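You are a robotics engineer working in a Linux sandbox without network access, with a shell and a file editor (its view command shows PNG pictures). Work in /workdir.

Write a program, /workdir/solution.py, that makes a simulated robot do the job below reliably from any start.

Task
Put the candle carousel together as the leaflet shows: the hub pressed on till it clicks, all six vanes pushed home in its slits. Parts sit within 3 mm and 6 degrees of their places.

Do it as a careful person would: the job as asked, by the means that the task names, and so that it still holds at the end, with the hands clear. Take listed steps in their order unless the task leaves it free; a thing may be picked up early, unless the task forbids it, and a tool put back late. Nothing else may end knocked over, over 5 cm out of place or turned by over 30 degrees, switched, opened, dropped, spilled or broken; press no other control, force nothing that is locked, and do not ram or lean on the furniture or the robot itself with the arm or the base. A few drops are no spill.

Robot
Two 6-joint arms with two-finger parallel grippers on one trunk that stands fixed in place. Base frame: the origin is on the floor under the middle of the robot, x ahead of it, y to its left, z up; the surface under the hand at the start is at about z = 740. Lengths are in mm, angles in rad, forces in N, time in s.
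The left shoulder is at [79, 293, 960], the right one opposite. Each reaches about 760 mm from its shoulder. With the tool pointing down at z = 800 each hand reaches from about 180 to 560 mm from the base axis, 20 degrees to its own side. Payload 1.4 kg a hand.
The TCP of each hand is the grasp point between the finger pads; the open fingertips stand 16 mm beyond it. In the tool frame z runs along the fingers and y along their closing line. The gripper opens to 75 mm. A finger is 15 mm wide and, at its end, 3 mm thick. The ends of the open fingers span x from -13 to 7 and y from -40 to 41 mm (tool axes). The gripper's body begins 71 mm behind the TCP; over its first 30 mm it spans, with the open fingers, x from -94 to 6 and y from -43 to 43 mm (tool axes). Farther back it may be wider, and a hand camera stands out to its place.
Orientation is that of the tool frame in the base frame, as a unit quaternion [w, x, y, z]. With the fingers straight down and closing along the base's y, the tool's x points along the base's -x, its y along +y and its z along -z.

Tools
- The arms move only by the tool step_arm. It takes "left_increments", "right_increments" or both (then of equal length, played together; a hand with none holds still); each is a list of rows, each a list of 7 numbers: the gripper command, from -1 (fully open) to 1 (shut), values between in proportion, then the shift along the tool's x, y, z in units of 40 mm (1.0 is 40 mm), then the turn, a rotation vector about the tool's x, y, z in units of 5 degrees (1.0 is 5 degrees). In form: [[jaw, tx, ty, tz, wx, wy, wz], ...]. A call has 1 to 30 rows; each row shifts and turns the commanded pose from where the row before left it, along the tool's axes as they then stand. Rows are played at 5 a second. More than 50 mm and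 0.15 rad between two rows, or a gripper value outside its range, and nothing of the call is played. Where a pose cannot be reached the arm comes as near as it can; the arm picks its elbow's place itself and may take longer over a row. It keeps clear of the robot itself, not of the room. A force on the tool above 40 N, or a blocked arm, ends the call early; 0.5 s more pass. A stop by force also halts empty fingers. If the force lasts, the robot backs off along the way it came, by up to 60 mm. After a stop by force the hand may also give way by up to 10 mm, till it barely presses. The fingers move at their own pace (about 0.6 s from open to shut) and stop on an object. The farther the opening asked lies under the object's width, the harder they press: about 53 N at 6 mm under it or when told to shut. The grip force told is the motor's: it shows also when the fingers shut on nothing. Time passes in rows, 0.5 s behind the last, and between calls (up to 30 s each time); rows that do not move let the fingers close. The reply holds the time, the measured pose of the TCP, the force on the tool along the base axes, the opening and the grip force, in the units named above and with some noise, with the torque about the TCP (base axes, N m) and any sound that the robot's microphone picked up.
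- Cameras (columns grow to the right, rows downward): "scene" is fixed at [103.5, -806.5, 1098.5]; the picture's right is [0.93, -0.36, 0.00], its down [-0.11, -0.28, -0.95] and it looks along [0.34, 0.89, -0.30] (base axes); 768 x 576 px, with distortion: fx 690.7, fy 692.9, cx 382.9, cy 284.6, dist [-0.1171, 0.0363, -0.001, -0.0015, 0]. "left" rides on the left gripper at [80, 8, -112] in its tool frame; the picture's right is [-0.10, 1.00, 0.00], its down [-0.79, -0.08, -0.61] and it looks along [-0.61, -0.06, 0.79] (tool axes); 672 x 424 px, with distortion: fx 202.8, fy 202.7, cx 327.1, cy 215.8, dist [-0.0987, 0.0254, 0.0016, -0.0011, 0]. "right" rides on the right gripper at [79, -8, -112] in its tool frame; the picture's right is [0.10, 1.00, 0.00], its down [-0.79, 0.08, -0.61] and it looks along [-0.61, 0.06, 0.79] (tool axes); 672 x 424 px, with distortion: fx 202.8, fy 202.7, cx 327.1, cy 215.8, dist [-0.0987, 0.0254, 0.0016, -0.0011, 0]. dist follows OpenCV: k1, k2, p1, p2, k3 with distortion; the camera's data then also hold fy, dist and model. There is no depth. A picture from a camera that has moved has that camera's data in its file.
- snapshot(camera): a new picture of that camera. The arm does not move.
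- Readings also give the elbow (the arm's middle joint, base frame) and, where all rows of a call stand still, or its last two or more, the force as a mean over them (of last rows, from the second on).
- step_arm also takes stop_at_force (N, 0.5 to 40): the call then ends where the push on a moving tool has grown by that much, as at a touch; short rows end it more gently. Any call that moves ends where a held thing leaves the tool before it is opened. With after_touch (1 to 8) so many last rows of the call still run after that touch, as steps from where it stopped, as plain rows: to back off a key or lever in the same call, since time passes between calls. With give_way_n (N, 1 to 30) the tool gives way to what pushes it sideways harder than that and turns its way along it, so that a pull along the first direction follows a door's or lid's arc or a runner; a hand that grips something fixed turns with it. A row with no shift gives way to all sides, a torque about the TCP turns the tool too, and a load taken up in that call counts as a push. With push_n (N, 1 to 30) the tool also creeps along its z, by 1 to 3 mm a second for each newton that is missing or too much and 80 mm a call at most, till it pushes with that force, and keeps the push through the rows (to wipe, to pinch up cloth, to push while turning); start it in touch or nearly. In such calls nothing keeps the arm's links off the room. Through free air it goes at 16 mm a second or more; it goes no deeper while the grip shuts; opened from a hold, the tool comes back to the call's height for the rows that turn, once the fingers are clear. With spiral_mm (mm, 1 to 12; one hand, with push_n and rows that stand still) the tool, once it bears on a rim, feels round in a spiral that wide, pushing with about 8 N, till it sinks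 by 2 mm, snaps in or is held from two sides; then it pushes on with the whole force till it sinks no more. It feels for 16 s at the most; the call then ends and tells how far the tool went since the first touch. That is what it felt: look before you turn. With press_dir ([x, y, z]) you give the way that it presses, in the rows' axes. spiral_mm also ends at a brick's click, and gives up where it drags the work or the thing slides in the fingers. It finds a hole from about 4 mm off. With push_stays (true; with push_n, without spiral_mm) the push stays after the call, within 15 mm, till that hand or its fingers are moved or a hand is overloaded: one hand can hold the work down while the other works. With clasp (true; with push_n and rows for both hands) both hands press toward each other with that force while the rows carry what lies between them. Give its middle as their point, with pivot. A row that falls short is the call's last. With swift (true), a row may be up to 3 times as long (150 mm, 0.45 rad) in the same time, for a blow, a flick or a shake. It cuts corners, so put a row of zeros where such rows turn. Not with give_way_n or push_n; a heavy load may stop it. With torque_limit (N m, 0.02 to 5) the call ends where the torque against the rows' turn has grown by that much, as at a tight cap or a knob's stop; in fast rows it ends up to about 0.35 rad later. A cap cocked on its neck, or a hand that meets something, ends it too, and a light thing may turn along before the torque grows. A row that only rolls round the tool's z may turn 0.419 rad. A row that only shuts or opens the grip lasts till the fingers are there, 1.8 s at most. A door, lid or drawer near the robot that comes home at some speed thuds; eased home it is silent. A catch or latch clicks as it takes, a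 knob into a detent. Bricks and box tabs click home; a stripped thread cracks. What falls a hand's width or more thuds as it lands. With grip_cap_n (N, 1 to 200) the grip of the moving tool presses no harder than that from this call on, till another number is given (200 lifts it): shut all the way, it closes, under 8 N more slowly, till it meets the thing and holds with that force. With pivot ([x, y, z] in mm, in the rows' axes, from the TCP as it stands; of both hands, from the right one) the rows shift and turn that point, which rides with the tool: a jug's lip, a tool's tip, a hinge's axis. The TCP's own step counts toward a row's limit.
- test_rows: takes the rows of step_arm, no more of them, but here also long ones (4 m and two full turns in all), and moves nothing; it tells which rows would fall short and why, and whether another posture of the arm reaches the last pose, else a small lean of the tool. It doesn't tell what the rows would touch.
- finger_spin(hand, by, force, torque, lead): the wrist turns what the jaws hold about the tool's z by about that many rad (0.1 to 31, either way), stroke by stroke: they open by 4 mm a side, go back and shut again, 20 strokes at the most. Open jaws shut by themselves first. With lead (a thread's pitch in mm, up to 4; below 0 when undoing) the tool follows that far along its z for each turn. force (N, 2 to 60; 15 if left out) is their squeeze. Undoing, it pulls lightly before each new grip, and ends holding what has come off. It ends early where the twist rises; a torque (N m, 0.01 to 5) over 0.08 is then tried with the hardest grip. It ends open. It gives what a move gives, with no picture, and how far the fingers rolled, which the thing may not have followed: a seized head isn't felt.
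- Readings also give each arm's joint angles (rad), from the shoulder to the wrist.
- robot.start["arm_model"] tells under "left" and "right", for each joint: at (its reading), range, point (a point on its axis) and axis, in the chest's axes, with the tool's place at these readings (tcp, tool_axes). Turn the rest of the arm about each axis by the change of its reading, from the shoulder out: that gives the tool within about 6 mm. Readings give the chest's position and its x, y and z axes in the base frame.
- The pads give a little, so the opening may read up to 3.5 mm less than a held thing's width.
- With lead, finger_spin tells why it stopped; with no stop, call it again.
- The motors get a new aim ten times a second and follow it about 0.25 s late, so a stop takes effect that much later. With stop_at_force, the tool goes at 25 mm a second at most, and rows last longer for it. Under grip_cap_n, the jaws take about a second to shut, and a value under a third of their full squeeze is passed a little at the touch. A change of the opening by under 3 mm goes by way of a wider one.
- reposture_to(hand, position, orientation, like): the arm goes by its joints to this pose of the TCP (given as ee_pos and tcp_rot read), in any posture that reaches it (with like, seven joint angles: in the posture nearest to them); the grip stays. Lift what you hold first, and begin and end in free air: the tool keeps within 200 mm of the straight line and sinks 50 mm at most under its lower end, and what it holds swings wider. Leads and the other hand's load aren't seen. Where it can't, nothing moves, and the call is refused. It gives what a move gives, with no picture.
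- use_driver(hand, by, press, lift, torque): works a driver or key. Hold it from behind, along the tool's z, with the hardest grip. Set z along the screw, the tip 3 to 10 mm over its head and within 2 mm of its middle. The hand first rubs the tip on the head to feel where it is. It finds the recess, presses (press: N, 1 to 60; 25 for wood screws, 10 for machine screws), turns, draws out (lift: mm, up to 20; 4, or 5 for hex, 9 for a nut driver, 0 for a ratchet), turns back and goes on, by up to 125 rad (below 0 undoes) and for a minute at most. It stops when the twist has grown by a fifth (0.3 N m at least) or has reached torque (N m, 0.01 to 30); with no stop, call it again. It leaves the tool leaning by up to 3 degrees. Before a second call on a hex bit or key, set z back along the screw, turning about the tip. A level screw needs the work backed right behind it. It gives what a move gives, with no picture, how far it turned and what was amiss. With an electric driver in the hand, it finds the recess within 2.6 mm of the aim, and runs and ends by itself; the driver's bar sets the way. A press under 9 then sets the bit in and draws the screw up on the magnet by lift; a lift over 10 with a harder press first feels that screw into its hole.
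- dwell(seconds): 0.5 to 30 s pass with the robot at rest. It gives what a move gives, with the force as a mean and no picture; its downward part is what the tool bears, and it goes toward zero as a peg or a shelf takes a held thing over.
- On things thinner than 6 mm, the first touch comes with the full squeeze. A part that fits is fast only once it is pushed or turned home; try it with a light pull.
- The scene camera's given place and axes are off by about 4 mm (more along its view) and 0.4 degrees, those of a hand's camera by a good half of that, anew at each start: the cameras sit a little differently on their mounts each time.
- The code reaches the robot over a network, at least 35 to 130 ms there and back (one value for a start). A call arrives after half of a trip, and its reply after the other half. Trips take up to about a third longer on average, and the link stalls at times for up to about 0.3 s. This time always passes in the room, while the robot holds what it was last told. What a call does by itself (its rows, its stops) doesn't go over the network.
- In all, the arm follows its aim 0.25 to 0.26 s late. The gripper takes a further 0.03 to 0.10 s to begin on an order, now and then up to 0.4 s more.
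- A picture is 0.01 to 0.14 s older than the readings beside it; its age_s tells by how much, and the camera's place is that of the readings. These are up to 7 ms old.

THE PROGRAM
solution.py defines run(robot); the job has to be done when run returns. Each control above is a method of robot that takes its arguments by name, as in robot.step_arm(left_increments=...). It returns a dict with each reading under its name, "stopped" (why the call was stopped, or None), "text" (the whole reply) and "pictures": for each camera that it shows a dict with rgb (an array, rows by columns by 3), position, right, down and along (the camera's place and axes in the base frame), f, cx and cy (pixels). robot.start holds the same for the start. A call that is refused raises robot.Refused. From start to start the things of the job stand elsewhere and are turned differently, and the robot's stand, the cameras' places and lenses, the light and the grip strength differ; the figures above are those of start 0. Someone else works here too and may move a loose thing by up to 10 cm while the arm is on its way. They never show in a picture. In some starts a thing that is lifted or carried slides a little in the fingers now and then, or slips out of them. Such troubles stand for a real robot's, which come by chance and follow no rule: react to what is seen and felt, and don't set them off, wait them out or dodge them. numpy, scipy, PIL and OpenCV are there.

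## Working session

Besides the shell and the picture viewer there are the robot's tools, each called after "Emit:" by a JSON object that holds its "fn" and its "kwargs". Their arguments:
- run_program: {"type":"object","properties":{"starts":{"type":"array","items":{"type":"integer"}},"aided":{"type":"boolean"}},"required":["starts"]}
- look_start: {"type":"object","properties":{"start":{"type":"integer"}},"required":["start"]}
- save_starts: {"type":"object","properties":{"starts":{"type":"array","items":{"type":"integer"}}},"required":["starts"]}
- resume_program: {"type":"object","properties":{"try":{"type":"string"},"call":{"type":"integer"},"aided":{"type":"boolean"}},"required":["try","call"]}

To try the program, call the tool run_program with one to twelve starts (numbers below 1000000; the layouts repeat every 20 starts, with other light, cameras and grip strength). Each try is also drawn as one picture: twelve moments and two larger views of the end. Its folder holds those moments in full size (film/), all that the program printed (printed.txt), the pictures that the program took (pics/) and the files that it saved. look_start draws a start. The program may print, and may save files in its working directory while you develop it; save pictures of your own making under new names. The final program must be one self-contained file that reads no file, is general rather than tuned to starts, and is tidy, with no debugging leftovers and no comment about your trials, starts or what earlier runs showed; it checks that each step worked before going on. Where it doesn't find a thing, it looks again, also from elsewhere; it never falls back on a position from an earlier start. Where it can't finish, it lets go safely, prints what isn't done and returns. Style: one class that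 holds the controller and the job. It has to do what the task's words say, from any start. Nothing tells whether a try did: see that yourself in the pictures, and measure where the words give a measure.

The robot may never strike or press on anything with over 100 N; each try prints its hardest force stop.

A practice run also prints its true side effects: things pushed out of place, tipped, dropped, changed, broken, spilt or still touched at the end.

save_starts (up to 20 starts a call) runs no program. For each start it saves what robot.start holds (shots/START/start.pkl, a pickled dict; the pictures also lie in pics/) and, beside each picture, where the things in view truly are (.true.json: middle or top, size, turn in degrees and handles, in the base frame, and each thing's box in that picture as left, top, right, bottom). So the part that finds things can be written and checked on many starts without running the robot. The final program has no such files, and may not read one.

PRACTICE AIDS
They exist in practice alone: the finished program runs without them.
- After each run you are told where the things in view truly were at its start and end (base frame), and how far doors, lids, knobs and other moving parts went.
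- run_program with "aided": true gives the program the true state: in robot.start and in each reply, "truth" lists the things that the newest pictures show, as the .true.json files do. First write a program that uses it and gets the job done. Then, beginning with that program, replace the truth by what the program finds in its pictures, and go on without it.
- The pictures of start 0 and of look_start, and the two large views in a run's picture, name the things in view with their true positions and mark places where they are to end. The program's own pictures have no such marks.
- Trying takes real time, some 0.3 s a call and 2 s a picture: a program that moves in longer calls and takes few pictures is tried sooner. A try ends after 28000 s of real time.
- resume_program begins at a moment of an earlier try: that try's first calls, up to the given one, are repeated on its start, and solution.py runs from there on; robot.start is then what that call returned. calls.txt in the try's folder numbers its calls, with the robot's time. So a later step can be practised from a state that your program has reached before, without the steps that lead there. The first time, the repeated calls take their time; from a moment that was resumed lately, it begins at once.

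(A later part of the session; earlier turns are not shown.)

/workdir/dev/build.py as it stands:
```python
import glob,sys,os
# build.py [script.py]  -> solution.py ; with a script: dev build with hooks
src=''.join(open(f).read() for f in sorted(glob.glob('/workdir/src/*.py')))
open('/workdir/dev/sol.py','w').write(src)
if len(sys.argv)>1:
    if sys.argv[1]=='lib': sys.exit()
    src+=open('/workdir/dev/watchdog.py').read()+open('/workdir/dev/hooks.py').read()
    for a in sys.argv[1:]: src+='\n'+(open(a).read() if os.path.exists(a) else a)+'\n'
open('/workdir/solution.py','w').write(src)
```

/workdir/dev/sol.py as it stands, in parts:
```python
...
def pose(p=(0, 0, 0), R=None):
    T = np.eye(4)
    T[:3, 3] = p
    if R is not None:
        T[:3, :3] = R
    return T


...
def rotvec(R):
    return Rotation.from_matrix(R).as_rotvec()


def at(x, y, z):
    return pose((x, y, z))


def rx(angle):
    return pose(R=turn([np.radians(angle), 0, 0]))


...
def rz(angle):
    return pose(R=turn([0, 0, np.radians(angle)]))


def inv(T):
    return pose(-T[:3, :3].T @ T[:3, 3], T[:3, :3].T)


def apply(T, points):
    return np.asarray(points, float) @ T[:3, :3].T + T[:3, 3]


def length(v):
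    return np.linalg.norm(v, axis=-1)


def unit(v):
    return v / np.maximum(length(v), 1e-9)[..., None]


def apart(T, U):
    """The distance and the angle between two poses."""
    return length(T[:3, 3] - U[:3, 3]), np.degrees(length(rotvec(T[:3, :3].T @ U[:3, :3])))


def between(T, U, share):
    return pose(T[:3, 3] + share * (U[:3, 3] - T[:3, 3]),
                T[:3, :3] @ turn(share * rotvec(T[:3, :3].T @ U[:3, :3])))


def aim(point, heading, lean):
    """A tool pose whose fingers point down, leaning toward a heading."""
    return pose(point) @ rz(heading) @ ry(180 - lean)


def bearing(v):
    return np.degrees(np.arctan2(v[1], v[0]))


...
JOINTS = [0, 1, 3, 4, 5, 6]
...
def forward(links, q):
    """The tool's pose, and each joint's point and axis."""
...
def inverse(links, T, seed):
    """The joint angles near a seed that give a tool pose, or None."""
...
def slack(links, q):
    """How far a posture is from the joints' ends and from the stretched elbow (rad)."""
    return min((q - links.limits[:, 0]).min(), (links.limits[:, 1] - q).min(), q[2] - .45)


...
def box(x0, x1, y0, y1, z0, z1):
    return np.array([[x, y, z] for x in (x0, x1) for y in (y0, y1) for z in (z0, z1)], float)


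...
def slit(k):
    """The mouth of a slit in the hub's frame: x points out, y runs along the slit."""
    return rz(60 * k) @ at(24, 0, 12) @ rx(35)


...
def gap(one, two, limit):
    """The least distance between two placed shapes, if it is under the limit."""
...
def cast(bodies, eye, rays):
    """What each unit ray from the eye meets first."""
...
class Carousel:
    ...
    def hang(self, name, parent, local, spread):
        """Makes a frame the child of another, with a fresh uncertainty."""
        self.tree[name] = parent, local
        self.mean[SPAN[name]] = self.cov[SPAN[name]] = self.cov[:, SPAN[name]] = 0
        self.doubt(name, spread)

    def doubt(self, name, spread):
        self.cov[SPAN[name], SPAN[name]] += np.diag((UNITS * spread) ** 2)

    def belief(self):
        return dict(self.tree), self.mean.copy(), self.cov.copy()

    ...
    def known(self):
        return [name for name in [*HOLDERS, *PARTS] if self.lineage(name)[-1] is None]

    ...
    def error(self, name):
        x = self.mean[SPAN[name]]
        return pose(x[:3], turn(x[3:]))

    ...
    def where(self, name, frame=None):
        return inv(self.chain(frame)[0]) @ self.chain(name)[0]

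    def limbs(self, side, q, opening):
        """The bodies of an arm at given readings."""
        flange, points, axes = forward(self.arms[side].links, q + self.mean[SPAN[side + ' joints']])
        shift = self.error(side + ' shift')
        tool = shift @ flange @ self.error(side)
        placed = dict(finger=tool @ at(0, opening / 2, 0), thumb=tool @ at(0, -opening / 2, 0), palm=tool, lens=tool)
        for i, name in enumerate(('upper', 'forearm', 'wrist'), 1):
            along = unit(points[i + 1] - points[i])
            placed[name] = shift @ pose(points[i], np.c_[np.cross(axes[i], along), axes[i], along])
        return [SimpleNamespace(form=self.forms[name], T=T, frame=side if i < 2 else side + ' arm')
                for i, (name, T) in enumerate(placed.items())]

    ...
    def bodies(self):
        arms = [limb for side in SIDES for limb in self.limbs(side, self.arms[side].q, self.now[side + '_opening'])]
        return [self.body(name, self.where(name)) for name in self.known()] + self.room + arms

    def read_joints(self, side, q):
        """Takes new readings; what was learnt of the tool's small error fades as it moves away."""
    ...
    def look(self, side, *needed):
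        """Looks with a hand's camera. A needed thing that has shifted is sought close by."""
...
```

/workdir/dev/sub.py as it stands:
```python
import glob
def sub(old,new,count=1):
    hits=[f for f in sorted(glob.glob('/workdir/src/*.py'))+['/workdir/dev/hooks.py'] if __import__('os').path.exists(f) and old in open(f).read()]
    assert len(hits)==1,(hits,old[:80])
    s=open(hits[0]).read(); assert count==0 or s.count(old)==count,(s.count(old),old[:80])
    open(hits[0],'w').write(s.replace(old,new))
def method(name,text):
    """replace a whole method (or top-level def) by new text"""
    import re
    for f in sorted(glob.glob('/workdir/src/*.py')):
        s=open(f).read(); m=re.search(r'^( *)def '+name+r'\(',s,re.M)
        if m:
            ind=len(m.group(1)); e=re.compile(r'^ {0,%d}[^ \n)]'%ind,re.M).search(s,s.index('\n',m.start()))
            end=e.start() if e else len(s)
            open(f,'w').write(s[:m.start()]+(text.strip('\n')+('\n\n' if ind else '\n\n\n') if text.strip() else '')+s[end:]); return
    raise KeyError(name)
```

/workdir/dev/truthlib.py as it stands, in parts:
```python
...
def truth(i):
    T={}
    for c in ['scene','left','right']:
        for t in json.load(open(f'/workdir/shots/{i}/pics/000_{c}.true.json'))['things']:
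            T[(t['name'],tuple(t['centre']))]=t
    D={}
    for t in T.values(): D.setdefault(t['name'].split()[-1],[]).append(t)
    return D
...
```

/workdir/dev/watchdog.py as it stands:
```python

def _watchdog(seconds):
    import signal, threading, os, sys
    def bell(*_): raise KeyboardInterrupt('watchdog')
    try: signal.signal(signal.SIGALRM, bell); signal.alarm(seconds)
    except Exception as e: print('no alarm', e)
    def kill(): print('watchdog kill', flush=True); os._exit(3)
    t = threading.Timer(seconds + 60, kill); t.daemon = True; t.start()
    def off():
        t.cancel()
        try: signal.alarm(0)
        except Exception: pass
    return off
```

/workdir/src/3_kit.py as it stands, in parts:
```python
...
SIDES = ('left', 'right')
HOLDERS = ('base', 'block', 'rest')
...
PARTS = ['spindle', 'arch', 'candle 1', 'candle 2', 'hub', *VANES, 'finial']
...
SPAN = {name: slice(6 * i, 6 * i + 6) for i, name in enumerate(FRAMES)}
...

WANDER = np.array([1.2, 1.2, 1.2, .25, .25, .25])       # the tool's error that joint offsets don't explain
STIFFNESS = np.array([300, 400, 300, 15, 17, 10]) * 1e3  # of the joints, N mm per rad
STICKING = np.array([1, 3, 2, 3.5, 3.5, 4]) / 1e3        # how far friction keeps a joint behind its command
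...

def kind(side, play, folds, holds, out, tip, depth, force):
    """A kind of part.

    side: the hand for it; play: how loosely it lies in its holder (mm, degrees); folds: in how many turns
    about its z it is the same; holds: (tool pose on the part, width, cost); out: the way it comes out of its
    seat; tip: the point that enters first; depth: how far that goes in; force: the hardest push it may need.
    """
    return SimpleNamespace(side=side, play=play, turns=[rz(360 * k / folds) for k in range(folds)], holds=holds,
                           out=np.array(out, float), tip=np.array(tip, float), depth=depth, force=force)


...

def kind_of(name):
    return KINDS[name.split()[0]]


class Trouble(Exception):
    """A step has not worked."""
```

```bash
cd /workdir/src && cat > 5_move.py <<'E'
    # Moving

    def send(self, side, commands, rest):
        """Commands an arm through joint postures, then lets it stand for some rows."""
        arm, rows = self.arms[side], []
        T = forward(arm.links, arm.command)[0]
        for q in commands:
            distance, angle = apart(T, forward(arm.links, q)[0])
            for posture in np.linspace(arm.command, q, 2 + int(max(distance / 40, angle / 7)))[1:]:
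                U = forward(arm.links, posture)[0]
                step, T = inv(T) @ U, U
                rows.append(np.r_[arm.jaw, step[:3, 3] / 40, np.degrees(rotvec(step[:3, :3])) / 5].tolist())
            arm.command = q
        rows += [[arm.jaw, 0, 0, 0, 0, 0, 0]] * rest
        for i in range(0, len(rows), 30):
            reply = self.robot.step_arm(**{side + '_increments': rows[i:i + 30]})
            self.now.update(reply)
            self.clicks += 'click' in reply['text']
            q = np.array(reply[side + '_joint angles'])[JOINTS]
            tool, points, axes = forward(arm.links, q)
            q += np.linalg.pinv(np.cross(axes, tool[:3, 3] - points).T) @ (reply[side + '_ee_pos'] - tool[:3, 3])
            self.read_joints(side, q)
            if reply['stopped'] or 'out of reach' in reply['text']:
                arm.command, arm.adrift = q, True
                raise Trouble(f'the {side} arm was stopped: {reply["stopped"] or "out of reach"}')

    def drive(self, side, path, load=None):
        """Leads an arm along postures, aiming past each by what friction and weight keep it short.

        A move through free air (no load) teaches those amounts. A load is a further bend of the joints.
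        """
        arm = self.arms[side]
        last, whole = path[-1] - (path[-2] if len(path) > 1 else arm.q), path[-1] - arm.q
        asked = (np.abs(whole) > 4e-4) & (last != 0)
        way = np.where(asked, np.sign(last), arm.way)
        turned, arm.way = (way != arm.way) & (np.abs(whole) < .03), way
        self.send(side, [q + arm.sag + way * arm.stick + (0 if load is None else load) for q in path], 1)
        if load is not None:
            return
        for _ in range(3):
            if np.abs(path[-1] - arm.q).max() > .015:
                self.send(side, [], 3)
        short = np.clip(path[-1] - arm.q, -.01, .01) * asked
        arm.sag += np.where(turned, .4, .8) * short
        arm.stick = np.clip(arm.stick + .4 * turned * way * short, 0, .008)

    def posture(self, side, T, seed=None):
        """The readings at which the tool truly stands at a pose, or None."""
        links, offsets = self.arms[side].links, self.mean[SPAN[side + ' joints']]
        flange = inv(self.error(side + ' shift')) @ T @ inv(self.error(side))
        q = inverse(links, flange, links.rest if seed is None else seed + offsets)
        return None if q is None else q - offsets

    def leeway(self, side, q):
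        links = self.arms[side].links
        return -1 if q is None else min(slack(links, q), slack(links, q + self.mean[SPAN[side + ' joints']]))

    def glide(self, side, T, pace=8, load=None):
        """Moves the tool along a straight line, by the pace in each row."""
        start, path = self.where(side), [self.arms[side].q]
        distance, angle = apart(start, T)
        for share in np.linspace(0, 1, 2 + int(max(distance / pace, angle / 3)))[1:]:
            path.append(self.posture(side, between(start, T, share), path[-1]))
            if self.leeway(side, path[-1]) < min(0, self.leeway(side, path[0]) - .03):
                raise Trouble(f'the {side} hand cannot reach that far')
        self.drive(side, path[1:], load)

    def steer(self, side, T, point=(0, 0, 0), within=.4, pace=8):
        """Brings the tool to a pose, till a point in its frame is close to where it should be."""
        for _ in range(5):
            self.glide(side, T, pace)
            if length(apply(self.where(side), point) - apply(T, point)) < within:
                return

    def bend(self, side, force, point):
        """How far the joints yield when the arm pushes with a force at a point."""
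        _, points, axes = forward(self.arms[side].links, self.arms[side].q + self.mean[SPAN[side + ' joints']])
        return np.cross(axes, point - apply(self.error(side + ' shift'), points)) @ force / STIFFNESS

    def set_opening(self, side, opening, rest=0):
        self.arms[side].jaw = float(np.clip(1 - opening / 37.5, -1, 1))
        if rest:
            self.send(side, [], rest)

    def held(self, side):
        return next((name for name in PARTS if self.tree[name][0] == side), None)

    def obstacles(self, side, *but):
        return [body for body in self.bodies() if body.frame not in (side, side + ' arm', self.held(side), *but)]

    def clearance(self, side, q, opening, obstacles, loaded=False, limit=25):
        """How near an arm, and what it carries, comes to the obstacles at a posture."""
        own = self.limbs(side, q, opening)[:4] + self.limbs(side, q, opening)[5:]
        if loaded and self.held(side):
            own.append(self.body(self.held(side), own[2].T @ self.where(self.held(side), side)))
        for obstacle in obstacles:
            for body in own:
                limit = gap(obstacle, body, limit)
        return limit

    def route(self, side, goal):
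        """The postures by which an arm gets to a goal and keeps clear, raised at either end if need be."""
        arm, obstacles = self.arms[side], self.obstacles(side)
        opening = max(self.now[side + '_opening'], 37.5 * (1 - arm.jaw))
        ends = [(forward(arm.links, q)[0], self.clearance(side, q, opening, obstacles, True)) for q in (arm.q, goal)]

        def margin(path, floor):
            least = 0
            for q in path:
                T = forward(arm.links, q)[0]
                wanted = min(22, *(room - 2 + .15 * apart(T, end)[0] for end, room in ends))
                least = min(least, self.clearance(side, q, opening, obstacles, True) - wanted)
                if least <= floor:
                    break
            return least

        raises = sorted(((a, b) for a in (0, .12, .25, .45) for b in (0, .12, .25, .45)), key=sum)
        options = [[arm.q - a * np.eye(6)[1], goal - b * np.eye(6)[1]] for a, b in raises]
        options += [[first, self.parking(side), last] for first, last in options]
        best = -10, None
        for vias in options:
            path = [arm.q]
            for q in [*vias, goal]:
                distance, angle = apart(forward(arm.links, path[-1])[0], forward(arm.links, q)[0])
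                rows = int(np.ceil(max(distance / 22, angle / 4.5, np.abs(q - path[-1]).max() / .08) - 1e-6))
                shares = np.linspace(0, 1, rows + 2 if rows else 1)[1:, None]
                path += list(path[-1] + (q - path[-1]) * shares ** 2 * (3 - 2 * shares))
            least = margin(path[1:], best[0])
            if least > best[0]:
                best = least, path
            if least == 0:
                break
        return best[1]

    def travel(self, side, goal):
        """Takes an arm to a posture by a free way."""
        arm = self.arms[side]
        if self.leeway(side, goal) < 0:
            raise Trouble(f'the {side} hand cannot reach its place')
        path = self.route(side, goal)
        if path is None:
            raise Trouble(f'the {side} hand has no free way')
        if arm.adrift:
            arm.command, arm.sag, arm.way, arm.adrift = arm.q, np.zeros(6), np.zeros(6), False
        if len(path) > 1:
            self.drive(side, path[1:])
        if self.held(side):
            self.doubt(self.held(side), SLIDING)

    def parking(self, side):
        return self.posture(side, aim((270, 340 if side == 'left' else -340, 1030), 0, 15))

    def park(self, side):
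        if np.abs(self.parking(side) - self.arms[side].q).max() > .1:
            self.travel(side, self.parking(side))

E
cat > 6_job.py <<'E'
    # Choosing

    def best_pose(self, side, options, opening, obstacles):
        """Of (cost, tool poses, result), the merit and result of that which leaves most room at its poses."""
        rated = []
        for cost, poses, result in options:
            postures = [self.posture(side, poses[0])]
            if self.leeway(side, postures[0]) > .04:
                postures += [self.posture(side, T, postures[0]) for T in poses[1:]]
                leeway = min(self.leeway(side, q) for q in postures)
                if leeway > .04:
                    rated.append((min(leeway, .25) / .25 - cost - .08 * length(postures[0][4:] - [np.pi / 2, 0]),
                                  postures, result))
        best = -np.inf, None
        for merit, postures, result in sorted(rated, key=lambda r: -r[0]):
            if merit > best[0]:
                room = min(self.clearance(side, q, opening, obstacles, limit=16) for q in postures)
                if room > 0 and merit + (room - 16) / 8 > best[0]:
                    best = merit + (room - 16) / 8, result
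        return best

    def free_seats(self, name):
        taken = [(parent, local[:3, 3]) for parent, local in self.seats.values()]
        return [(parent, local) for parent, local in kind_of(name).seats
                if not any(parent == other and length(local[:3, 3] - point) < 1 for other, point in taken)]

    def choose_seat(self, name, hold, opening):
        """The merit of the best seat for a part on which the tool has a given hold, and that seat."""
        kind, options = kind_of(name), []
        for parent, local in self.free_seats(name):
            for spin in kind.turns:
                home = self.where(parent) @ local @ spin
                poses = [home @ hold, home @ pose(kind.out * (kind.entry + 22)) @ hold, home @ hold @ at(0, 0, -40)]
                options.append((0, poses, (parent, local @ spin)))
        other = SIDES[kind.side == 'left']
        return self.best_pose(kind.side, options, opening, self.obstacles(kind.side, name, other, other + ' arm'))

    def choose_grasp(self, name):
        """The tool's pose on a part that suits both its picking and its placing, and the part's width there."""
        kind, part, best = kind_of(name), self.where(name), (-np.inf, None)
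        other = SIDES[kind.side == 'left']
        obstacles = self.obstacles(kind.side, name, other, other + ' arm')
        for hold, width, cost in sorted(kind.holds, key=lambda h: h[2]):
            if 2 - cost > best[0]:
                options = [(cost, [part @ G, part @ G @ at(0, 0, -50), at(0, 0, 30) @ part @ G], G)
                           for G in (spin @ hold for spin in kind.turns)]
                merit, grasp = self.best_pose(kind.side, options, width + 20, obstacles)
                if merit + 1 > best[0]:
                    merit += self.choose_seat(name, hold, width + 12)[0]
                    best = max(best, (merit, (grasp, width)), key=lambda b: b[0])
        if best[1] is None:
            raise Trouble(f'there is no way to take the {name} to its place')
        return best[1]

    def post_watcher(self, side, point, worker_poses):
        """Sets a free hand where its camera sees a point from another side than the working hand's does."""
        worker = SIDES[side == 'left']
        limbs = [limb for T in worker_poses for limb in self.limbs(worker, self.posture(worker, T, self.arms[worker].q), 60)]
        obstacles, mount = self.obstacles(side) + limbs, self.tree[side + ' camera'][1][:3, 3]
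        taken, options = unit(point - self.where(worker + ' camera')[:3, 3]), []
        for heading in range(-120, 121, 15):
            for lean in (20, 35, 50, 65):
                for ahead in (85, 115, 150, 200):
                    T = aim(point, heading, lean) @ at(-45, 0, -ahead)
                    eye = apply(T, mount)
                    rays = unit(point + box(-8, 8, -8, 8, -8, 8) - eye)
                    hidden = (cast(limbs[:3], eye, rays).depth < length(point - eye) - 10).mean()
                    cost = ahead / 100 + 2 * abs(unit(point - eye) @ taken) + 2 * hidden - lean / 100
                    options.append((cost, T))
        for _, T in sorted(options, key=lambda option: option[0]):
            q = self.posture(side, T)
            if self.leeway(side, q) > .08 and self.clearance(side, q, 75, obstacles, limit=31) > 30:
                self.set_opening(side, 75)
                return self.travel(side, q)

    # The steps of the job

    def survey(self):
        """Finds the three holders from above, from further places if one doesn't show."""
        for name in HOLDERS:
            self.tree.pop(name, None)
        for x, y, heading in ((350, 210, -15), (380, 130, -25), (380, 300, 5), (300, 250, 20)):
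            for side, sign, names in (('left', 1, ('block', 'base')), ('right', -1, ('rest', 'base'))):
                self.travel(side, self.posture(side, aim((x, sign * y, 1020), sign * heading, 18)))
                pic = self.snap(side)
                for name in names:
                    if name not in self.tree:
                        self.find(pic, name)
                self.study(pic)
            if all(name in self.tree for name in HOLDERS):
                return
        raise Trouble('not all of the kit can be found')

    def pick(self, name):
        kind = kind_of(name)
        side, holder = kind.side, self.tree[name][0]
        self.park(SIDES[side == 'left'])
        grasp, width = self.choose_grasp(name)
        self.set_opening(side, width + 20)
        self.travel(side, self.posture(side, self.where(name) @ grasp @ at(0, 0, -50)))
        for back, within in ((22, 2), (0, .6)):
            self.look(side, holder, name)
            self.steer(side, self.where(name) @ grasp @ at(0, 0, -back), within=within, pace=6)
        self.look(side, holder, name)
        if apart(self.where(side), self.where(name) @ grasp)[0] > .8:
            self.steer(side, self.where(name) @ grasp, within=.6)
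        self.set_opening(side, width + 4, 1)
        self.set_opening(side, 0, 3)
        if not width - 4.5 < self.now[side + '_opening'] < width + 2:
            raise Trouble(f'the fingers have not closed on the {name}')
        local = self.where(name, side)
        self.hang(name, side, at(0, -apply(local, grasp[:3, 3])[1], 0) @ local, (.7, .7, .7, 1.5, 1.5, 1.5))
        self.glide(side, at(0, 0, 18) @ self.where(side), 3, load=0)
        self.glide(side, at(0, 0, 14) @ self.where(side))
        self.look(side, name)

    def track(self, name, seat, out):
        """The tool's pose when the part that it holds is so far out of its seat."""
        kind, home = kind_of(name), self.where(seat[0]) @ seat[1]
        if name == 'arch':
            lean = apply(self.where('spindle'), [0, 0, 176]) - home[:3, 3]
            home = at(*lean[:2] * np.clip((out - 20) / 20, 0, 1), 0) @ home
        return home @ pose(kind.out * out) @ self.where(kind.side, name)

    def standing_out(self, name, seat):
        kind = kind_of(name)
        return (apply(inv(seat[1]) @ self.where(name, seat[0]), kind.tip) - kind.tip) @ kind.out

    def push(self, name, seat):
        """Feeds the held part into its seat, pressing harder while it stalls, but lightly on the rim."""
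        kind, force = kind_of(name), 0
        out = self.standing_out(name, seat)
        for _ in range(60):
            way = -(self.where(seat[0]) @ seat[1])[:3, :3] @ kind.out
            self.glide(kind.side, self.track(name, seat, max(out - 2, -1.5)),
                       load=self.bend(kind.side, force * way, apply(self.where(name), kind.tip)))
            before, out = out, self.standing_out(name, seat)
            if before - out > 2.5:
                force = max(force - 2, 0)
            elif before - out < .6:
                if force >= (kind.force if out < kind.depth - 3 else 6):
                    break
                force += max(2, force / 4)
        for share in (.5, 0):
            self.glide(kind.side, self.track(name, seat, out),
                       load=self.bend(kind.side, share * force * way, apply(self.where(name), kind.tip)))
        self.doubt(name, SLIDING)

    def place(self, name):
        kind = kind_of(name)
        side, watcher, width = kind.side, SIDES[kind.side == 'left'], self.now[kind.side + '_opening']
        seat = self.choose_seat(name, self.where(side, name), width + 12)[1]
        if seat is None:
            raise Trouble(f'the {name} cannot be brought to its place')
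        self.travel(side, self.posture(side, self.track(name, seat, kind.entry + 22)))
        self.look(side, seat[0], name)
        mouth = apply(self.where(seat[0]) @ seat[1], kind.first + kind.out * kind.entry)
        self.post_watcher(watcher, mouth, [self.where(side), self.track(name, seat, 0)])
        for _ in range(4):
            for out, within in ((kind.entry + 10, 1.5), (kind.entry + 3.5, .4)):
                self.look(watcher, seat[0], name)
                self.steer(side, self.track(name, seat, out), apply(self.where(name, side), kind.first), within, 4)
                self.look(side, seat[0], name)
            self.look(watcher, seat[0], name)
            self.steer(side, self.track(name, seat, kind.entry + 2), apply(self.where(name, side), kind.first))
            self.push(name, seat)
            self.look(side, name)
            self.look(watcher, name)
            if self.standing_out(name, seat) < 2:
                break
            self.glide(side, self.track(name, seat, kind.entry + 8), 3, load=0)
        else:
            raise Trouble(f'the {name} does not go in')
        self.hang(name, seat[0], self.where(name, seat[0]), (.5, .5, .5, 1.5, 1.5, 1.5))
        self.seats[name] = seat
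        self.set_opening(side, width + 14, 3)
        self.glide(side, self.where(side) @ at(0, 0, -40), 6)
        self.look(side, name)
        self.look(watcher, name)

    def assemble(self, name):
        self.pick(name)
        self.place(name)

    def prepare_job(self):
        for side in SIDES:
            self.fit(self.prepare(self.now['pictures'][side], side), [side])
        self.survey()


E
cd /workdir; python3 - <<'E'
import sys,re; sys.path.insert(0,'dev')
from sub import *
sub("WANDER = np.array([1.2, 1.2, 1.2, .25, .25, .25])       #","WANDER = np.array([1.5, 1.5, 1.5, .3, .3, .3])           #")
sub("STIFFNESS =","SLIDING = np.array([1, 1, 1, 1.5, 1.5, 1.5])             # how a part may shift in the fingers unnoticed\nSTIFFNESS =")
s=open('src/3_kit.py').read()
a=s.index('def kind(side'); b=s.index('def kind_of')
s=s[:a]+'''def spins(count):
    return [rz(360 * k / count) for k in range(count)]


def part_kind(side='left', play=(.7, .7, .2, 2, 2, 0), turns=24, out=(0, 0, 1), tip=(0, 0, 0), first=None,
              entry=None, depth=0, force=12, holds=(), seats=()):
    """How a kind of part is handled.

    side: the hand for it; play: how loosely it lies in its holder; turns: in how many turns about its z it
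    is the same; out: the way out of its seat; tip: the point that goes into the seat, and by what depth;
    first: a point that has to be threaded before that, and how far out the part is then (entry); force: the
    hardest push it may need; holds: (tool pose on it, width, cost); seats: (frame, its pose there).
    """
    return SimpleNamespace(side=side, play=play, turns=spins(turns), out=np.array(out), tip=np.array(tip),
                           first=np.array(first or tip), entry=entry or depth, depth=depth, force=force,
                           holds=holds, seats=seats)


KINDS = dict(
    spindle=part_kind(
        play=(.5, .5, .2, 1.2, 1.2, 3), depth=16, force=8, seats=[('base', at(0, 0, 6))],
        holds=[(aim((0, 0, z), 0, lean), 5, (z + lean - 150) / 200)
               for z, lean in ((130, 20), (130, 30), (130, 40), (150, 20), (150, 30), (150, 45))]),
    arch=part_kind(
        play=(.7, .7, .2, 1.5, .5, .7), turns=2, first=(0, 0, 127), entry=45, depth=12, force=14,
        seats=[('base', at(0, 0, 10))],
        holds=[(aim((x, 0, 72), 90, lean), 16, abs(lean - 50) / 100) for x in (-50, 50) for lean in (40, 50, 60)]),
    candle=part_kind(
        depth=14, seats=[('base', at(0, y, 22)) for y in (-64.5, 64.5)],
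        holds=[(aim((0, 0, 46), 0, lean), 14, lean / 100) for lean in (15, 25, 35, 45, 55)]),
    hub=part_kind(
        play=(2, 2, .2, .2, .2, 3), turns=6, depth=16, force=30, seats=[('spindle', at(0, 0, 160))],
        holds=[(aim((0, 0, 16), 30, lean) @ at(0, 0, -5), 48, lean / 40) for lean in (10, 15, 20, 25, 30, 40)]),
    vane=part_kind(
        side='right', play=(1.5, 2, .1, .2, .2, 2.5), turns=1, out=(1, 0, 0), tip=(-40, 0, 0), depth=15,
        seats=[('hub', slit(k) @ at(24.7, 0, 0)) for k in range(6)],
        holds=[(rx(roll) @ aim((19, 0, 0), 180, lean) @ at(0, 0, -10), 32, abs(lean) / 60 + abs(roll) / 15)
               for lean in (-10, 0, 10, 20) for roll in (0, 6, 12)]),
    finial=part_kind(
        depth=8, seats=[('hub', at(0, 0, 16))],
        holds=[(aim((0, 0, 18), 0, lean) @ at(0, 0, -10), 16.5, lean / 100) for lean in (15, 25, 35)]))


'''+s[b:]
open('src/3_kit.py','w').write(s)
sub("own = self.limbs(side, q, opening)[:4] + self.limbs(side, q, opening)[5:]","own = self.limbs(side, q, opening)[:-1]")
sub("for i, name in enumerate(('upper', 'forearm', 'wrist'), 1):","for i, name in ((3, 'wrist'), (2, 'forearm'), (1, 'upper')):")
E
cat > dev/hooks.py <<'E'


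import pickle, time, base64, zlib, traceback, os
np.set_printoptions(precision=1, suppress=True, linewidth=220)
HALF = dict(base=18, spindle=88, arch=74, finial=19, candle=32, vane=0, hub=12, block=11, rest=10)
STATE = None; LIMIT = 1500; OVER = True
def short(n): return n[:2] + (n[-1] if ' ' in n else '')
def six(T): return np.r_[T[:3, 3], np.degrees(rotvec(T[:3, :3]))]
class Wrap:
    def __init__(s, robot, dev): s.r, s.d, s.start, s.Refused = robot, dev, robot.start, getattr(robot, 'Refused', Exception)
    def step_arm(s, **k):
        s.d.calls += 1; r = s.r.step_arm(**k)
        notes = [l for l in r['text'].split('\n') if l.split(':')[0] not in r or 'sound' in l or 'click' in l]
        if notes or r['stopped']: s.d.say('   NOTE', r['stopped'] or '', notes)
        return r
    def snapshot(s, **k):
        s.d.calls += 1; r = s.r.snapshot(**k); s.d.truth = r.get('truth') or []; return r
class Dev(Carousel):
    KEEP = ('tree', 'mean', 'cov', 'arms', 'seats', 'clicks', 'calls')
    def __init__(s, robot):
        s.calls = 0; s.truth = []; s.t0 = time.time(); s.logf = open('log.txt', 'w'); s.rec = []; s.pushing = None
        w = Wrap(robot, s)
        if STATE:
            st = pickle.loads(zlib.decompress(base64.b64decode(STATE))); now = dict(robot.start); w.start = st.pop('start')
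            super().__init__(w); s.__dict__.update(st); s.now.update({k: v for k, v in now.items() if k != 'pictures'})
            s.now.update(st['now'])
        else: super().__init__(w)
        s.start0 = {k: v for k, v in w.start.items() if k != 'pictures'}
        s.start0['pictures'] = {c: {k: v for k, v in p.items() if k != 'rgb'} for c, p in w.start['pictures'].items()}
    def say(s, *a): print(f"[{s.calls} t{s.now['time_s']:.0f}]", *a, file=s.logf, flush=True)
    def state(s): return {k: v for k, v in s.__dict__.items() if k not in ('robot', 'forms', 'room', 'logf', 'rec', 't0', 'start0', 'truth', 'now', 'rng')}
    def check(s, tag):
        st = s.state(); st['start'] = s.start0; st['now'] = {k: v for k, v in s.now.items() if k not in ('pictures', 'truth')}
        pickle.dump(st, open(f'ck_{s.calls:04d}_{tag.replace(" ", "")}.pkl', 'wb')); s.say('=====', tag, f'real {time.time() - s.t0:.0f}')
    def pick(s, name): s.check('pick ' + name); return super().pick(name)
    def place(s, name): s.check('place ' + name); s.pushing = name; return super().place(name)
    def push(s, name, seat, *a):
        s.check('push ' + name); s.ps = (name, seat); s.trace = []
        try: return super().push(name, seat, *a)
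        finally: s.ps = None; s.say('  push', ' '.join(s.trace))
    def bend(s, side, force, point): s.lastF = length(force); return super().bend(side, force, point)
    def drive(s, side, path, load=None):
        a = s.arms[side]; q0 = a.q
        try: return super().drive(side, path, load)
        finally:
            s.rec.append(dict(side=side, q0=q0, path=np.array(path), q=a.q, cmd=a.command, load=load, sag=a.sag.copy(), stick=a.stick.copy(), way=a.way, F=s.now[side + '_contact_force'], call=s.calls))
            if getattr(s, 'ps', None):
                n, seat = s.ps; k = kind_of(n); rel = inv(seat[1]) @ s.where(n, seat[0]); d = apply(rel, k.tip) - k.tip; o = d @ k.out
                s.trace.append(f"{o:.1f}/{length(d - o * k.out):.1f}@{s.lastF:.0f}({length(np.array(s.now[side + '_contact_force'])):.0f})")
    def steer(s, side, T, point=(0, 0, 0), *a, **k):
        c = s.calls; super().steer(side, T, point, *a, **k)
        s.say('  steer', s.calls - c, apply(s.where(side), point) - apply(T, point), f'{apart(s.where(side), T)[1]:.1f}deg')
    def travel(s, side, goal):
        super().travel(side, goal); T = s.where(side); z = T[:3, 2]
        s.say('  travel', side, T[:3, 3], f'head {bearing(z):.0f} lean {np.degrees(np.arccos(-z[2])):.0f} leeway {s.leeway(side, goal):.2f}')
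    def fit(s, pic, names):
        m = super().fit(pic, names); s.match = m; s.first = getattr(s, 'first', None) or m; return m
    def find(s, pic, name, *a):
        r = super().find(pic, name, *a); s.say('  find', name, r, six(s.where(name)) if r else ''); return r
    def study(s, pic):
        s.first = None; before = s.belief(); r = super().study(pic)
        txt = ' '.join(f"{short(n)}:{k}/{v * 100:.0f}" for n, (k, v) in sorted(s.first.items()) if k >= 12)
        s.say('  look', pic['camera'][0], txt, 'LOST ' + ','.join(map(short, r[1])) if r[1] else '', s.rel())
        pickle.dump(dict(pic={k: v for k, v in pic.items() if k not in ('rgb', 'image', 'shares')}, before=before, after=s.belief(), arms=s.arms, truth=s.truth,
                         now={k: v for k, v in s.now.items() if k not in ('pictures', 'truth', 'text')}), open(f'lk_{s.calls:04d}.pkl', 'wb'))
        return r
    def rel(s):
        n = s.held('left') or s.held('right') or s.pushing
        if not n or n not in s.known() or 'base' not in s.tree: return ''
        k = n.split()[0]; est = apply(s.where(n, 'base'), [0, 0, HALF[k]]); out = f'| {short(n)} {est}'
        B = [t for t in s.truth if t['name'].endswith('base')]; P = [t for t in s.truth if t['name'].endswith(k)]
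        if B and P:
            B = inv(at(*B[0]['centre']) @ rz(B[0]['yaw']) @ at(0, 0, -18))
            if (B @ s.where('base'))[0, 0] < 0: B = rz(180) @ B
            t = min(P, key=lambda t: length(apply(B, t['centre']) - est)); out += f" true{apply(B, t['centre']) - est} tilt{t['tilt']}"
        return out
def run(robot):
    off = _watchdog(LIMIT); c = None
    try: c = Dev(robot); script(c)
    except BaseException as e:
        print(traceback.format_exc()[-700:] if not isinstance(e, Trouble) else f'TROUBLE {e}')
        if c: c.say('EXC', repr(e))
    finally:
        off()
        if c: c.check('end'); pickle.dump(c.rec, open('rec.pkl', 'wb')); print('calls', c.calls, 'sim', c.now['time_s'], 'real', round(time.time() - c.t0))
E
cat > dev/mock.py <<'E'
# kinematic mock: plans and motions only
import sys,pickle,time,traceback; sys.path.insert(0,'/workdir/dev')
from sol import *; from truthlib import truth,start
np.set_printoptions(precision=0,suppress=True,linewidth=190)
HALF=dict(base=18,block=11,rest=10)
class M(Carousel):
    def __init__(s,i):
        class R: pass
        R.start=start(i); super().__init__(R); s.D=truth(i); s.t=0; s.out=[]; s.low=99
    def send(s,side,commands,rest):
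        a=s.arms[side]; s.t+=.2*(len(commands)+rest)+.6
        if len(commands): a.command=commands[-1]; s.read_joints(side,a.command-a.way*a.stick)
        h=s.held(side); w=getattr(s,'w',0)
        s.now[side+'_opening']=max(37.5*(1-a.jaw),w-1 if a.jaw==1 else 0)
    def choose_grasp(s,name):
        r=super().choose_grasp(name); s.w=r[1]; return r
    def best_pose(s,*a,**k):
        r=super().best_pose(*a,**k); s.merit=r[0]; return r
    def snap(s,side): return None
    def study(s,pic): return set(s.known()),set()
    def fit(s,*a): return {}
    def prepare(s,*a): return None
    def find(s,pic,n,*a):
        t=s.D[n][0]; s.hang(n,None,at(*t['centre'])@rz(t['yaw'])@at(0,0,-HALF[n]),np.zeros(6)); return True
    def push(s,name,seat,*a): s.glide(kind_of(name).side,s.track(name,seat,0)); s.note(kind_of(name).side,f'm{s.merit:.1f}'); return True
    def note(s,side,x=''):
        z=s.where(side)[:3,2]; s.out.append(f'{side[0]}{bearing(z):.0f}/{np.degrees(np.arccos(-z[2])):.0f}{x}')
    def pick(s,n): s.out.append('|'+n[:2]); super().pick(n); s.note(kind_of(n).side)
    def post_watcher(s,side,point,*a):
        super().post_watcher(side,point,*a); s.note(side,f'd{length(s.where(side+" camera")[:3,3]-point):.0f}')
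if __name__=='__main__':
  for i in eval(sys.argv[1]):
    t=time.time(); m=M(i)
    try:
        m.prepare_job()
        for n in (eval(sys.argv[2]) if len(sys.argv)>2 else PARTS): m.assemble(n)
    except Trouble as e: m.out.append('TROUBLE '+str(e))
    print(i,f'{time.time()-t:.0f}s sim{m.t:.0f}',' '.join(m.out),flush=True)
E
python3 dev/build.py lib; timeout 500 python3 dev/mock.py 'range(0,20,2)' 'PARTS[:6]' > /tmp/a & timeout 500 python3 dev/mock.py 'range(1,20,2)' 'PARTS[:6]' > /tmp/b; wait; cat /tmp/a /tmp/b
```

```text
0 21s sim91 |sp l7/20 r60/65d230 l-36/20m1.0 |ar l-8/60 r90/65d314 l-6/60m0.2 |ca TROUBLE the left hand has no free way
2 56s sim241 |sp l9/20 r90/65d264 l-34/20m1.0 |ar l-6/60 r90/65d314 l11/60m0.2 |ca l-6/45 r75/65d264 l-19/45m1.0 |ca l9/15 r30/65d314 l-79/15m0.2 |hu l-6/15 r90/65d264 l11/15m0.9 |va r18/0 l-45/65d313 r11/35m0.9
4 31s sim90 |sp l9/20 r75/65d230 l-30/20m1.0 |ar l-6/60 r90/50d314 l-0/60m0.2 |ca TROUBLE the left hand has no free way
6 63s sim237 |sp l9/20 r60/65d230 l-40/20m1.0 |ar l9/60 r90/65d314 l5/60m0.2 |ca l-21/45 r75/65d264 l-25/45m1.0 |ca l-6/15 r30/65d314 l-85/15m0.2 |hu l9/15 r60/65d264 l-40/15m0.7 |va r23/0 l-30/65d314 r20/35m0.9
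8 26s sim86 |sp l5/20 r60/65d230 l-42/20m1.0 |ar l20/60 r90/65d314 l-12/60m0.2 |ca TROUBLE the left hand has no free way
10 62s sim243 |sp l-1/20 r60/65d230 l-35/20m1.0 |ar l-16/60 r90/65d314 l10/60m0.2 |ca l-16/45 r75/65d265 l-20/45m1.0 |ca l29/55 r0/65d314 l-95/55m0.6 |hu l-16/20 r90/65d265 l10/20m0.9 |va r26/0 l-45/65d314 r10/35m0.9
12 34s sim92 |sp l4/20 r90/65d264 l-34/20m1.0 |ar l-26/60 r90/65d314 l-4/60m0.2 |ca TROUBLE the left hand has no free way
14 72s sim239 |sp l9/20 r75/65d230 l-28/20m1.0 |ar l-21/60 r90/50d314 l2/60m0.2 |ca l-21/45 r75/65d264 l-28/45m1.0 |ca l9/15 r30/65d314 l-88/15m0.2 |hu l-21/15 r90/65d264 l2/15m1.0 |va r21/0 l-75/65d264 r2/35m0.9
16 93s sim242 |sp l4/20 r60/65d230 l-35/20m1.0 |ar l-11/60 r90/65d314 l10/60m0.2 |ca l-11/45 r60/65d264 l-35/45m0.9 |ca l4/15 r45/65d314 l-80/15m0.2 |hu l-11/10 r45/65d264 l-50/10m0.9 |va r25/0 l-45/65d314 r10/35m0.9
18 36s sim94 |sp l-2/20 r60/65d230 l-37/20m1.0 |ar l-2/60 r90/65d314 l-7/60m0.2 |ca TROUBLE the left hand has no free way
1 45s sim239 |sp l13/20 r75/65d230 l-33/20m1.0 |ar l13/60 r75/50d314 l-18/60m0.3 |ca l-62/45 r60/65d264 l-33/45m1.0 |ca l-47/25 r90/65d264 l-3/25m-1.0 |hu l13/20 r75/65d264 l-33/20m0.8 |va r18/0 l-90/50d264 r27/35m0.9
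3 70s sim244 |sp l10/20 r60/65d230 l-36/20m1.0 |ar l10/60 r90/65d314 l9/60m0.2 |ca l-65/45 r75/65d264 l-21/45m1.0 |ca l-5/15 r30/65d314 l-81/15m0.2 |hu l10/15 r75/65d264 l-36/15m0.7 |va r18/0 l-90/50d264 r24/35m0.9
5 64s sim238 |sp l11/20 r60/65d229 l-39/20m1.0 |ar l11/60 r60/65d314 l-39/60m0.2 |ca l-34/45 r60/65d264 l-39/45m1.0 |ca l-4/15 r90/65d314 l51/15m0.2 |hu l-49/10 r60/65d264 l-39/10m1.0 |va r22/0 l-30/65d313 r21/35m0.9
7 26s sim88 |sp l-1/20 r75/65d230 l-25/20m1.0 |ar l14/60 r90/65d314 l-10/60m0.1 |ca TROUBLE the left hand has no free way
9 69s sim236 |sp l3/20 r60/65d230 l-40/20m1.0 |ar l33/60 r90/65d314 l-10/60m0.1 |ca l-57/45 r75/65d264 l-40/45m0.9 |ca l-12/15 r45/65d314 l-100/15m0.2 |hu l-27/10 r90/65d264 l-10/10m0.8 |va r15/0 l-90/65d264 r-10/35m0.9
11 111s sim248 |sp l11/20 r75/65d230 l-32/20m1.0 |ar l-34/60 r90/50d314 l-2/60m0.2 |ca l-19/55 r75/65d230 l-62/55m1.0 |ca l11/15 r45/65d314 l-92/15m0.2 |hu l26/10 r30/65d264 l-77/10m0.9 |va r29/0 l-75/65d314 r-17/35m0.9
13 76s sim228 |sp l-2/20 r75/65d230 l-32/20m1.0 |ar l-2/60 r0/15d496 l13/60m0.2 |ca l-2/45 r75/65d265 l-17/45m1.0 |ca l-17/15 r30/65d314 l-77/15m0.2 |hu l-2/15 r75/65d265 l-32/15m0.7 |va r16/0 l-45/65d264 r28/35m0.9
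15 35s sim92 |sp l-8/20 r60/65d230 l-42/20m1.0 |ar l-8/60 r90/65d314 l-12/60m0.2 |ca TROUBLE the left hand has no free way
```

```bash
cd /workdir; python3 - <<'E'
import sys,re; sys.path.insert(0,'dev')
from sub import *
sub('''        raises = sorted(((a, b) for a in (0, .12, .25, .45) for b in (0, .12, .25, .45)), key=sum)
        options = [[arm.q - a * np.eye(6)[1], goal - b * np.eye(6)[1]] for a, b in raises]
        options += [[first, self.parking(side), last] for first, last in options]
''','''        def ways_out(q):
            back = inverse(arm.links, forward(arm.links, q)[0] @ at(0, 0, -60), q)
            starts = [q] + [back] * (self.leeway(side, back) > 0)
            ways = [(up + .1 * i, [start, start - up * np.eye(6)[1]]) for i, start in enumerate(starts)
                    for up in (0, .12, .25, .45)]
            return [(cost, way) for cost, way in ways
                    if margin(np.linspace(q, way[0], 3), -5) + margin(np.linspace(*way, 6), -5) > -5]

        pairs = [(a + b, first, last[::-1]) for b, last in ways_out(goal) for a, first in ways_out(arm.q)]
        options = [first + middle + last for middle in ([], [self.parking(side)])
                   for _, first, last in sorted(pairs, key=lambda pair: pair[0])]
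''')
sub("        pairs = [(a + b, first, last[::-1]) for b, last in ways_out(goal) for a, first in ways_out(arm.q)]","        firsts, lasts = ways_out(arm.q), ways_out(goal)\n        pairs = [(a + b, first, last[::-1]) for a, first in firsts for b, last in lasts]")
sub("starts = [q] + [back] * (self.leeway(side, back) > 0)","starts = [q, back] if self.leeway(side, back) > 0 else [q]")
sub('''                for ahead in (85, 115, 150, 200):
                    T = aim(point, heading, lean) @ at(-45, 0, -ahead)
                    eye = apply(T, mount)
                    rays = unit(point + box(-8, 8, -8, 8, -8, 8) - eye)
                    hidden = (cast(limbs[:3], eye, rays).depth < length(point - eye) - 10).mean()
                    cost = ahead / 100 + 2 * abs(unit(point - eye) @ taken) + 2 * hidden - lean / 100
                    options.append((cost, T))
''','''                for aside, ahead in ((0, 85), (0, 120), (0, 200), (-120, 30), (120, 30), (-130, 80), (130, 80)):
                    T = aim(point, heading, lean) @ at(-45, aside, -ahead)
                    eye = apply(T, mount)
                    way = unit(point - eye)
                    hidden = cast(limbs[:3], eye, unit(point + box(-8, 8, -8, 8, -8, 8) - eye)).depth < length(point - eye)
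                    options.append((length(point - eye) / 100 + 2 * abs(way @ taken) + 2 * hidden.mean() - way[2], T))
''')
sub("limit=31) > 30:","limit=26) > 25:")
E
cat > /tmp/s.py <<'E'
def script(c):
    c.prepare_job()
    for n in ('spindle','arch','hub'): c.assemble(n)
E
python3 dev/build.py /tmp/s.py; timeout 280 python3 dev/mock.py '[0,4]' 'PARTS[:6]' > /tmp/a & timeout 280 python3 dev/mock.py '[7,15]' 'PARTS[:6]' > /tmp/b; wait; cat /tmp/a /tmp/b
```

```text
0 130s sim237 |sp l7/20 r30/65d239 l-36/20m1.0 |ar l-8/60 r75/65d195 l-6/60m0.2 |ca l67/45 r15/65d239 l-36/45m1.0 |ca l-8/15 r30/65d314 l-96/15m0.2 |hu l-8/15 r90/65d230 l-51/15m0.7 |va r25/0 l-15/20d194 r9/35m0.9
4 135s sim238 |sp l9/20 r75/65d184 l-30/20m1.0 |ar l-6/60 r60/50d194 l-0/60m0.2 |ca l69/45 r30/65d239 l-30/45m1.0 |ca l-6/15 r30/65d314 l-90/15m0.2 |hu l-6/15 r45/65d239 l15/15m0.7 |va r33/0 l-15/20d194 r15/35m0.9
7 132s sim234 |sp l-1/20 r90/65d194 l-25/20m1.0 |ar l14/60 r60/65d194 l-10/60m0.1 |ca l-16/45 r30/65d239 l-25/45m1.0 |ca l-1/25 r15/65d239 l-100/25m0.2 |hu l14/15 r45/65d239 l-10/15m1.0 |va r23/0 l-15/20d238 r-10/35m0.9
15 126s sim236 |sp l-8/20 r60/65d184 l-42/20m1.0 |ar l-8/60 r60/65d194 l-12/60m0.2 |ca l-23/45 r90/65d230 l-42/45m1.0 |ca l-8/15 r15/65d314 l-102/15m0.2 |hu l-8/15 r90/65d230 l-42/15m0.7 |va r24/0 l15/20d239 r18/35m0.9
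```

Emit:
{"fn": "run_program", "kwargs": {"starts": [0], "aided": true}}

```text
start 0: the program ran to its end; ended at 242 s after 148 calls; force stops 0; side effects: none; picture: runs/005_start0/film.png
truly, at the start (base frame, mm): carousel base middle [414.0, 26.0, 758.0], turned -96.0 degrees; tree spindle middle [408.0, 312.0, 834.0], turned -98.0 degrees; carousel arch middle [482.0, 261.0, 824.0], turned -98.0 degrees; finial middle [296.0, 232.0, 773.0], turned -98.0 degrees; small candle middle [312.0, 346.0, 780.0], turned -98.0 degrees; small candle middle [304.0, 289.0, 780.0], turned -98.0 degrees; carousel vane middle [355.0, -182.0, 762.0], turned -99.0 degrees; carousel vane middle [332.0, -288.0, 762.0], turned -102.0 degrees; carousel vane middle [417.0, -194.0, 762.0], turned -101.0 degrees; carousel vane middle [398.0, -301.0, 762.0], turned -98.0 degrees; carousel vane middle [478.0, -206.0, 762.0], turned -103.0 degrees; carousel vane middle [460.0, -313.0, 762.0], turned -100.0 degrees; slotted hub middle [381.0, 225.0, 774.0], turned -98.0 degrees; carousel parts block middle [388.0, 274.0, 751.0], turned -98.0 degrees; vane rest middle [406.0, -250.0, 750.0], turned -101.0 degrees; candle carousel leaflet middle [724.0, -43.0, 873.0], turned -98.0 degrees
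truly, at the end (base frame, mm): carousel base middle [414.0, 26.0, 758.0], turned -97.0 degrees; tree spindle middle [414.0, 26.0, 835.0], turned -142.0 degrees; carousel arch middle [414.0, 26.0, 824.0], turned -97.0 degrees; finial middle [296.0, 232.0, 773.0], turned -98.0 degrees; small candle middle [304.0, 289.0, 780.0], turned -98.0 degrees; carousel vane middle [355.0, -182.0, 762.0], turned -99.0 degrees; carousel vane middle [332.0, -288.0, 762.0], turned -102.0 degrees; carousel vane middle [417.0, -194.0, 762.0], turned -101.0 degrees; carousel vane middle [398.0, -301.0, 762.0], turned -98.0 degrees; carousel vane middle [478.0, -206.0, 762.0], turned -103.0 degrees; carousel vane middle [460.0, -313.0, 762.0], turned -100.0 degrees; slotted hub middle [381.0, 225.0, 774.0], turned -98.0 degrees; vane rest middle [406.0, -250.0, 750.0], turned -101.0 degrees; carousel parts block middle [388.0, 274.0, 751.0], turned -98.0 degrees; candle carousel leaflet middle [724.0, -43.0, 873.0], turned -98.0 degrees
TROUBLE the left hand has no free way
calls 148 sim 241.6 real 455
```

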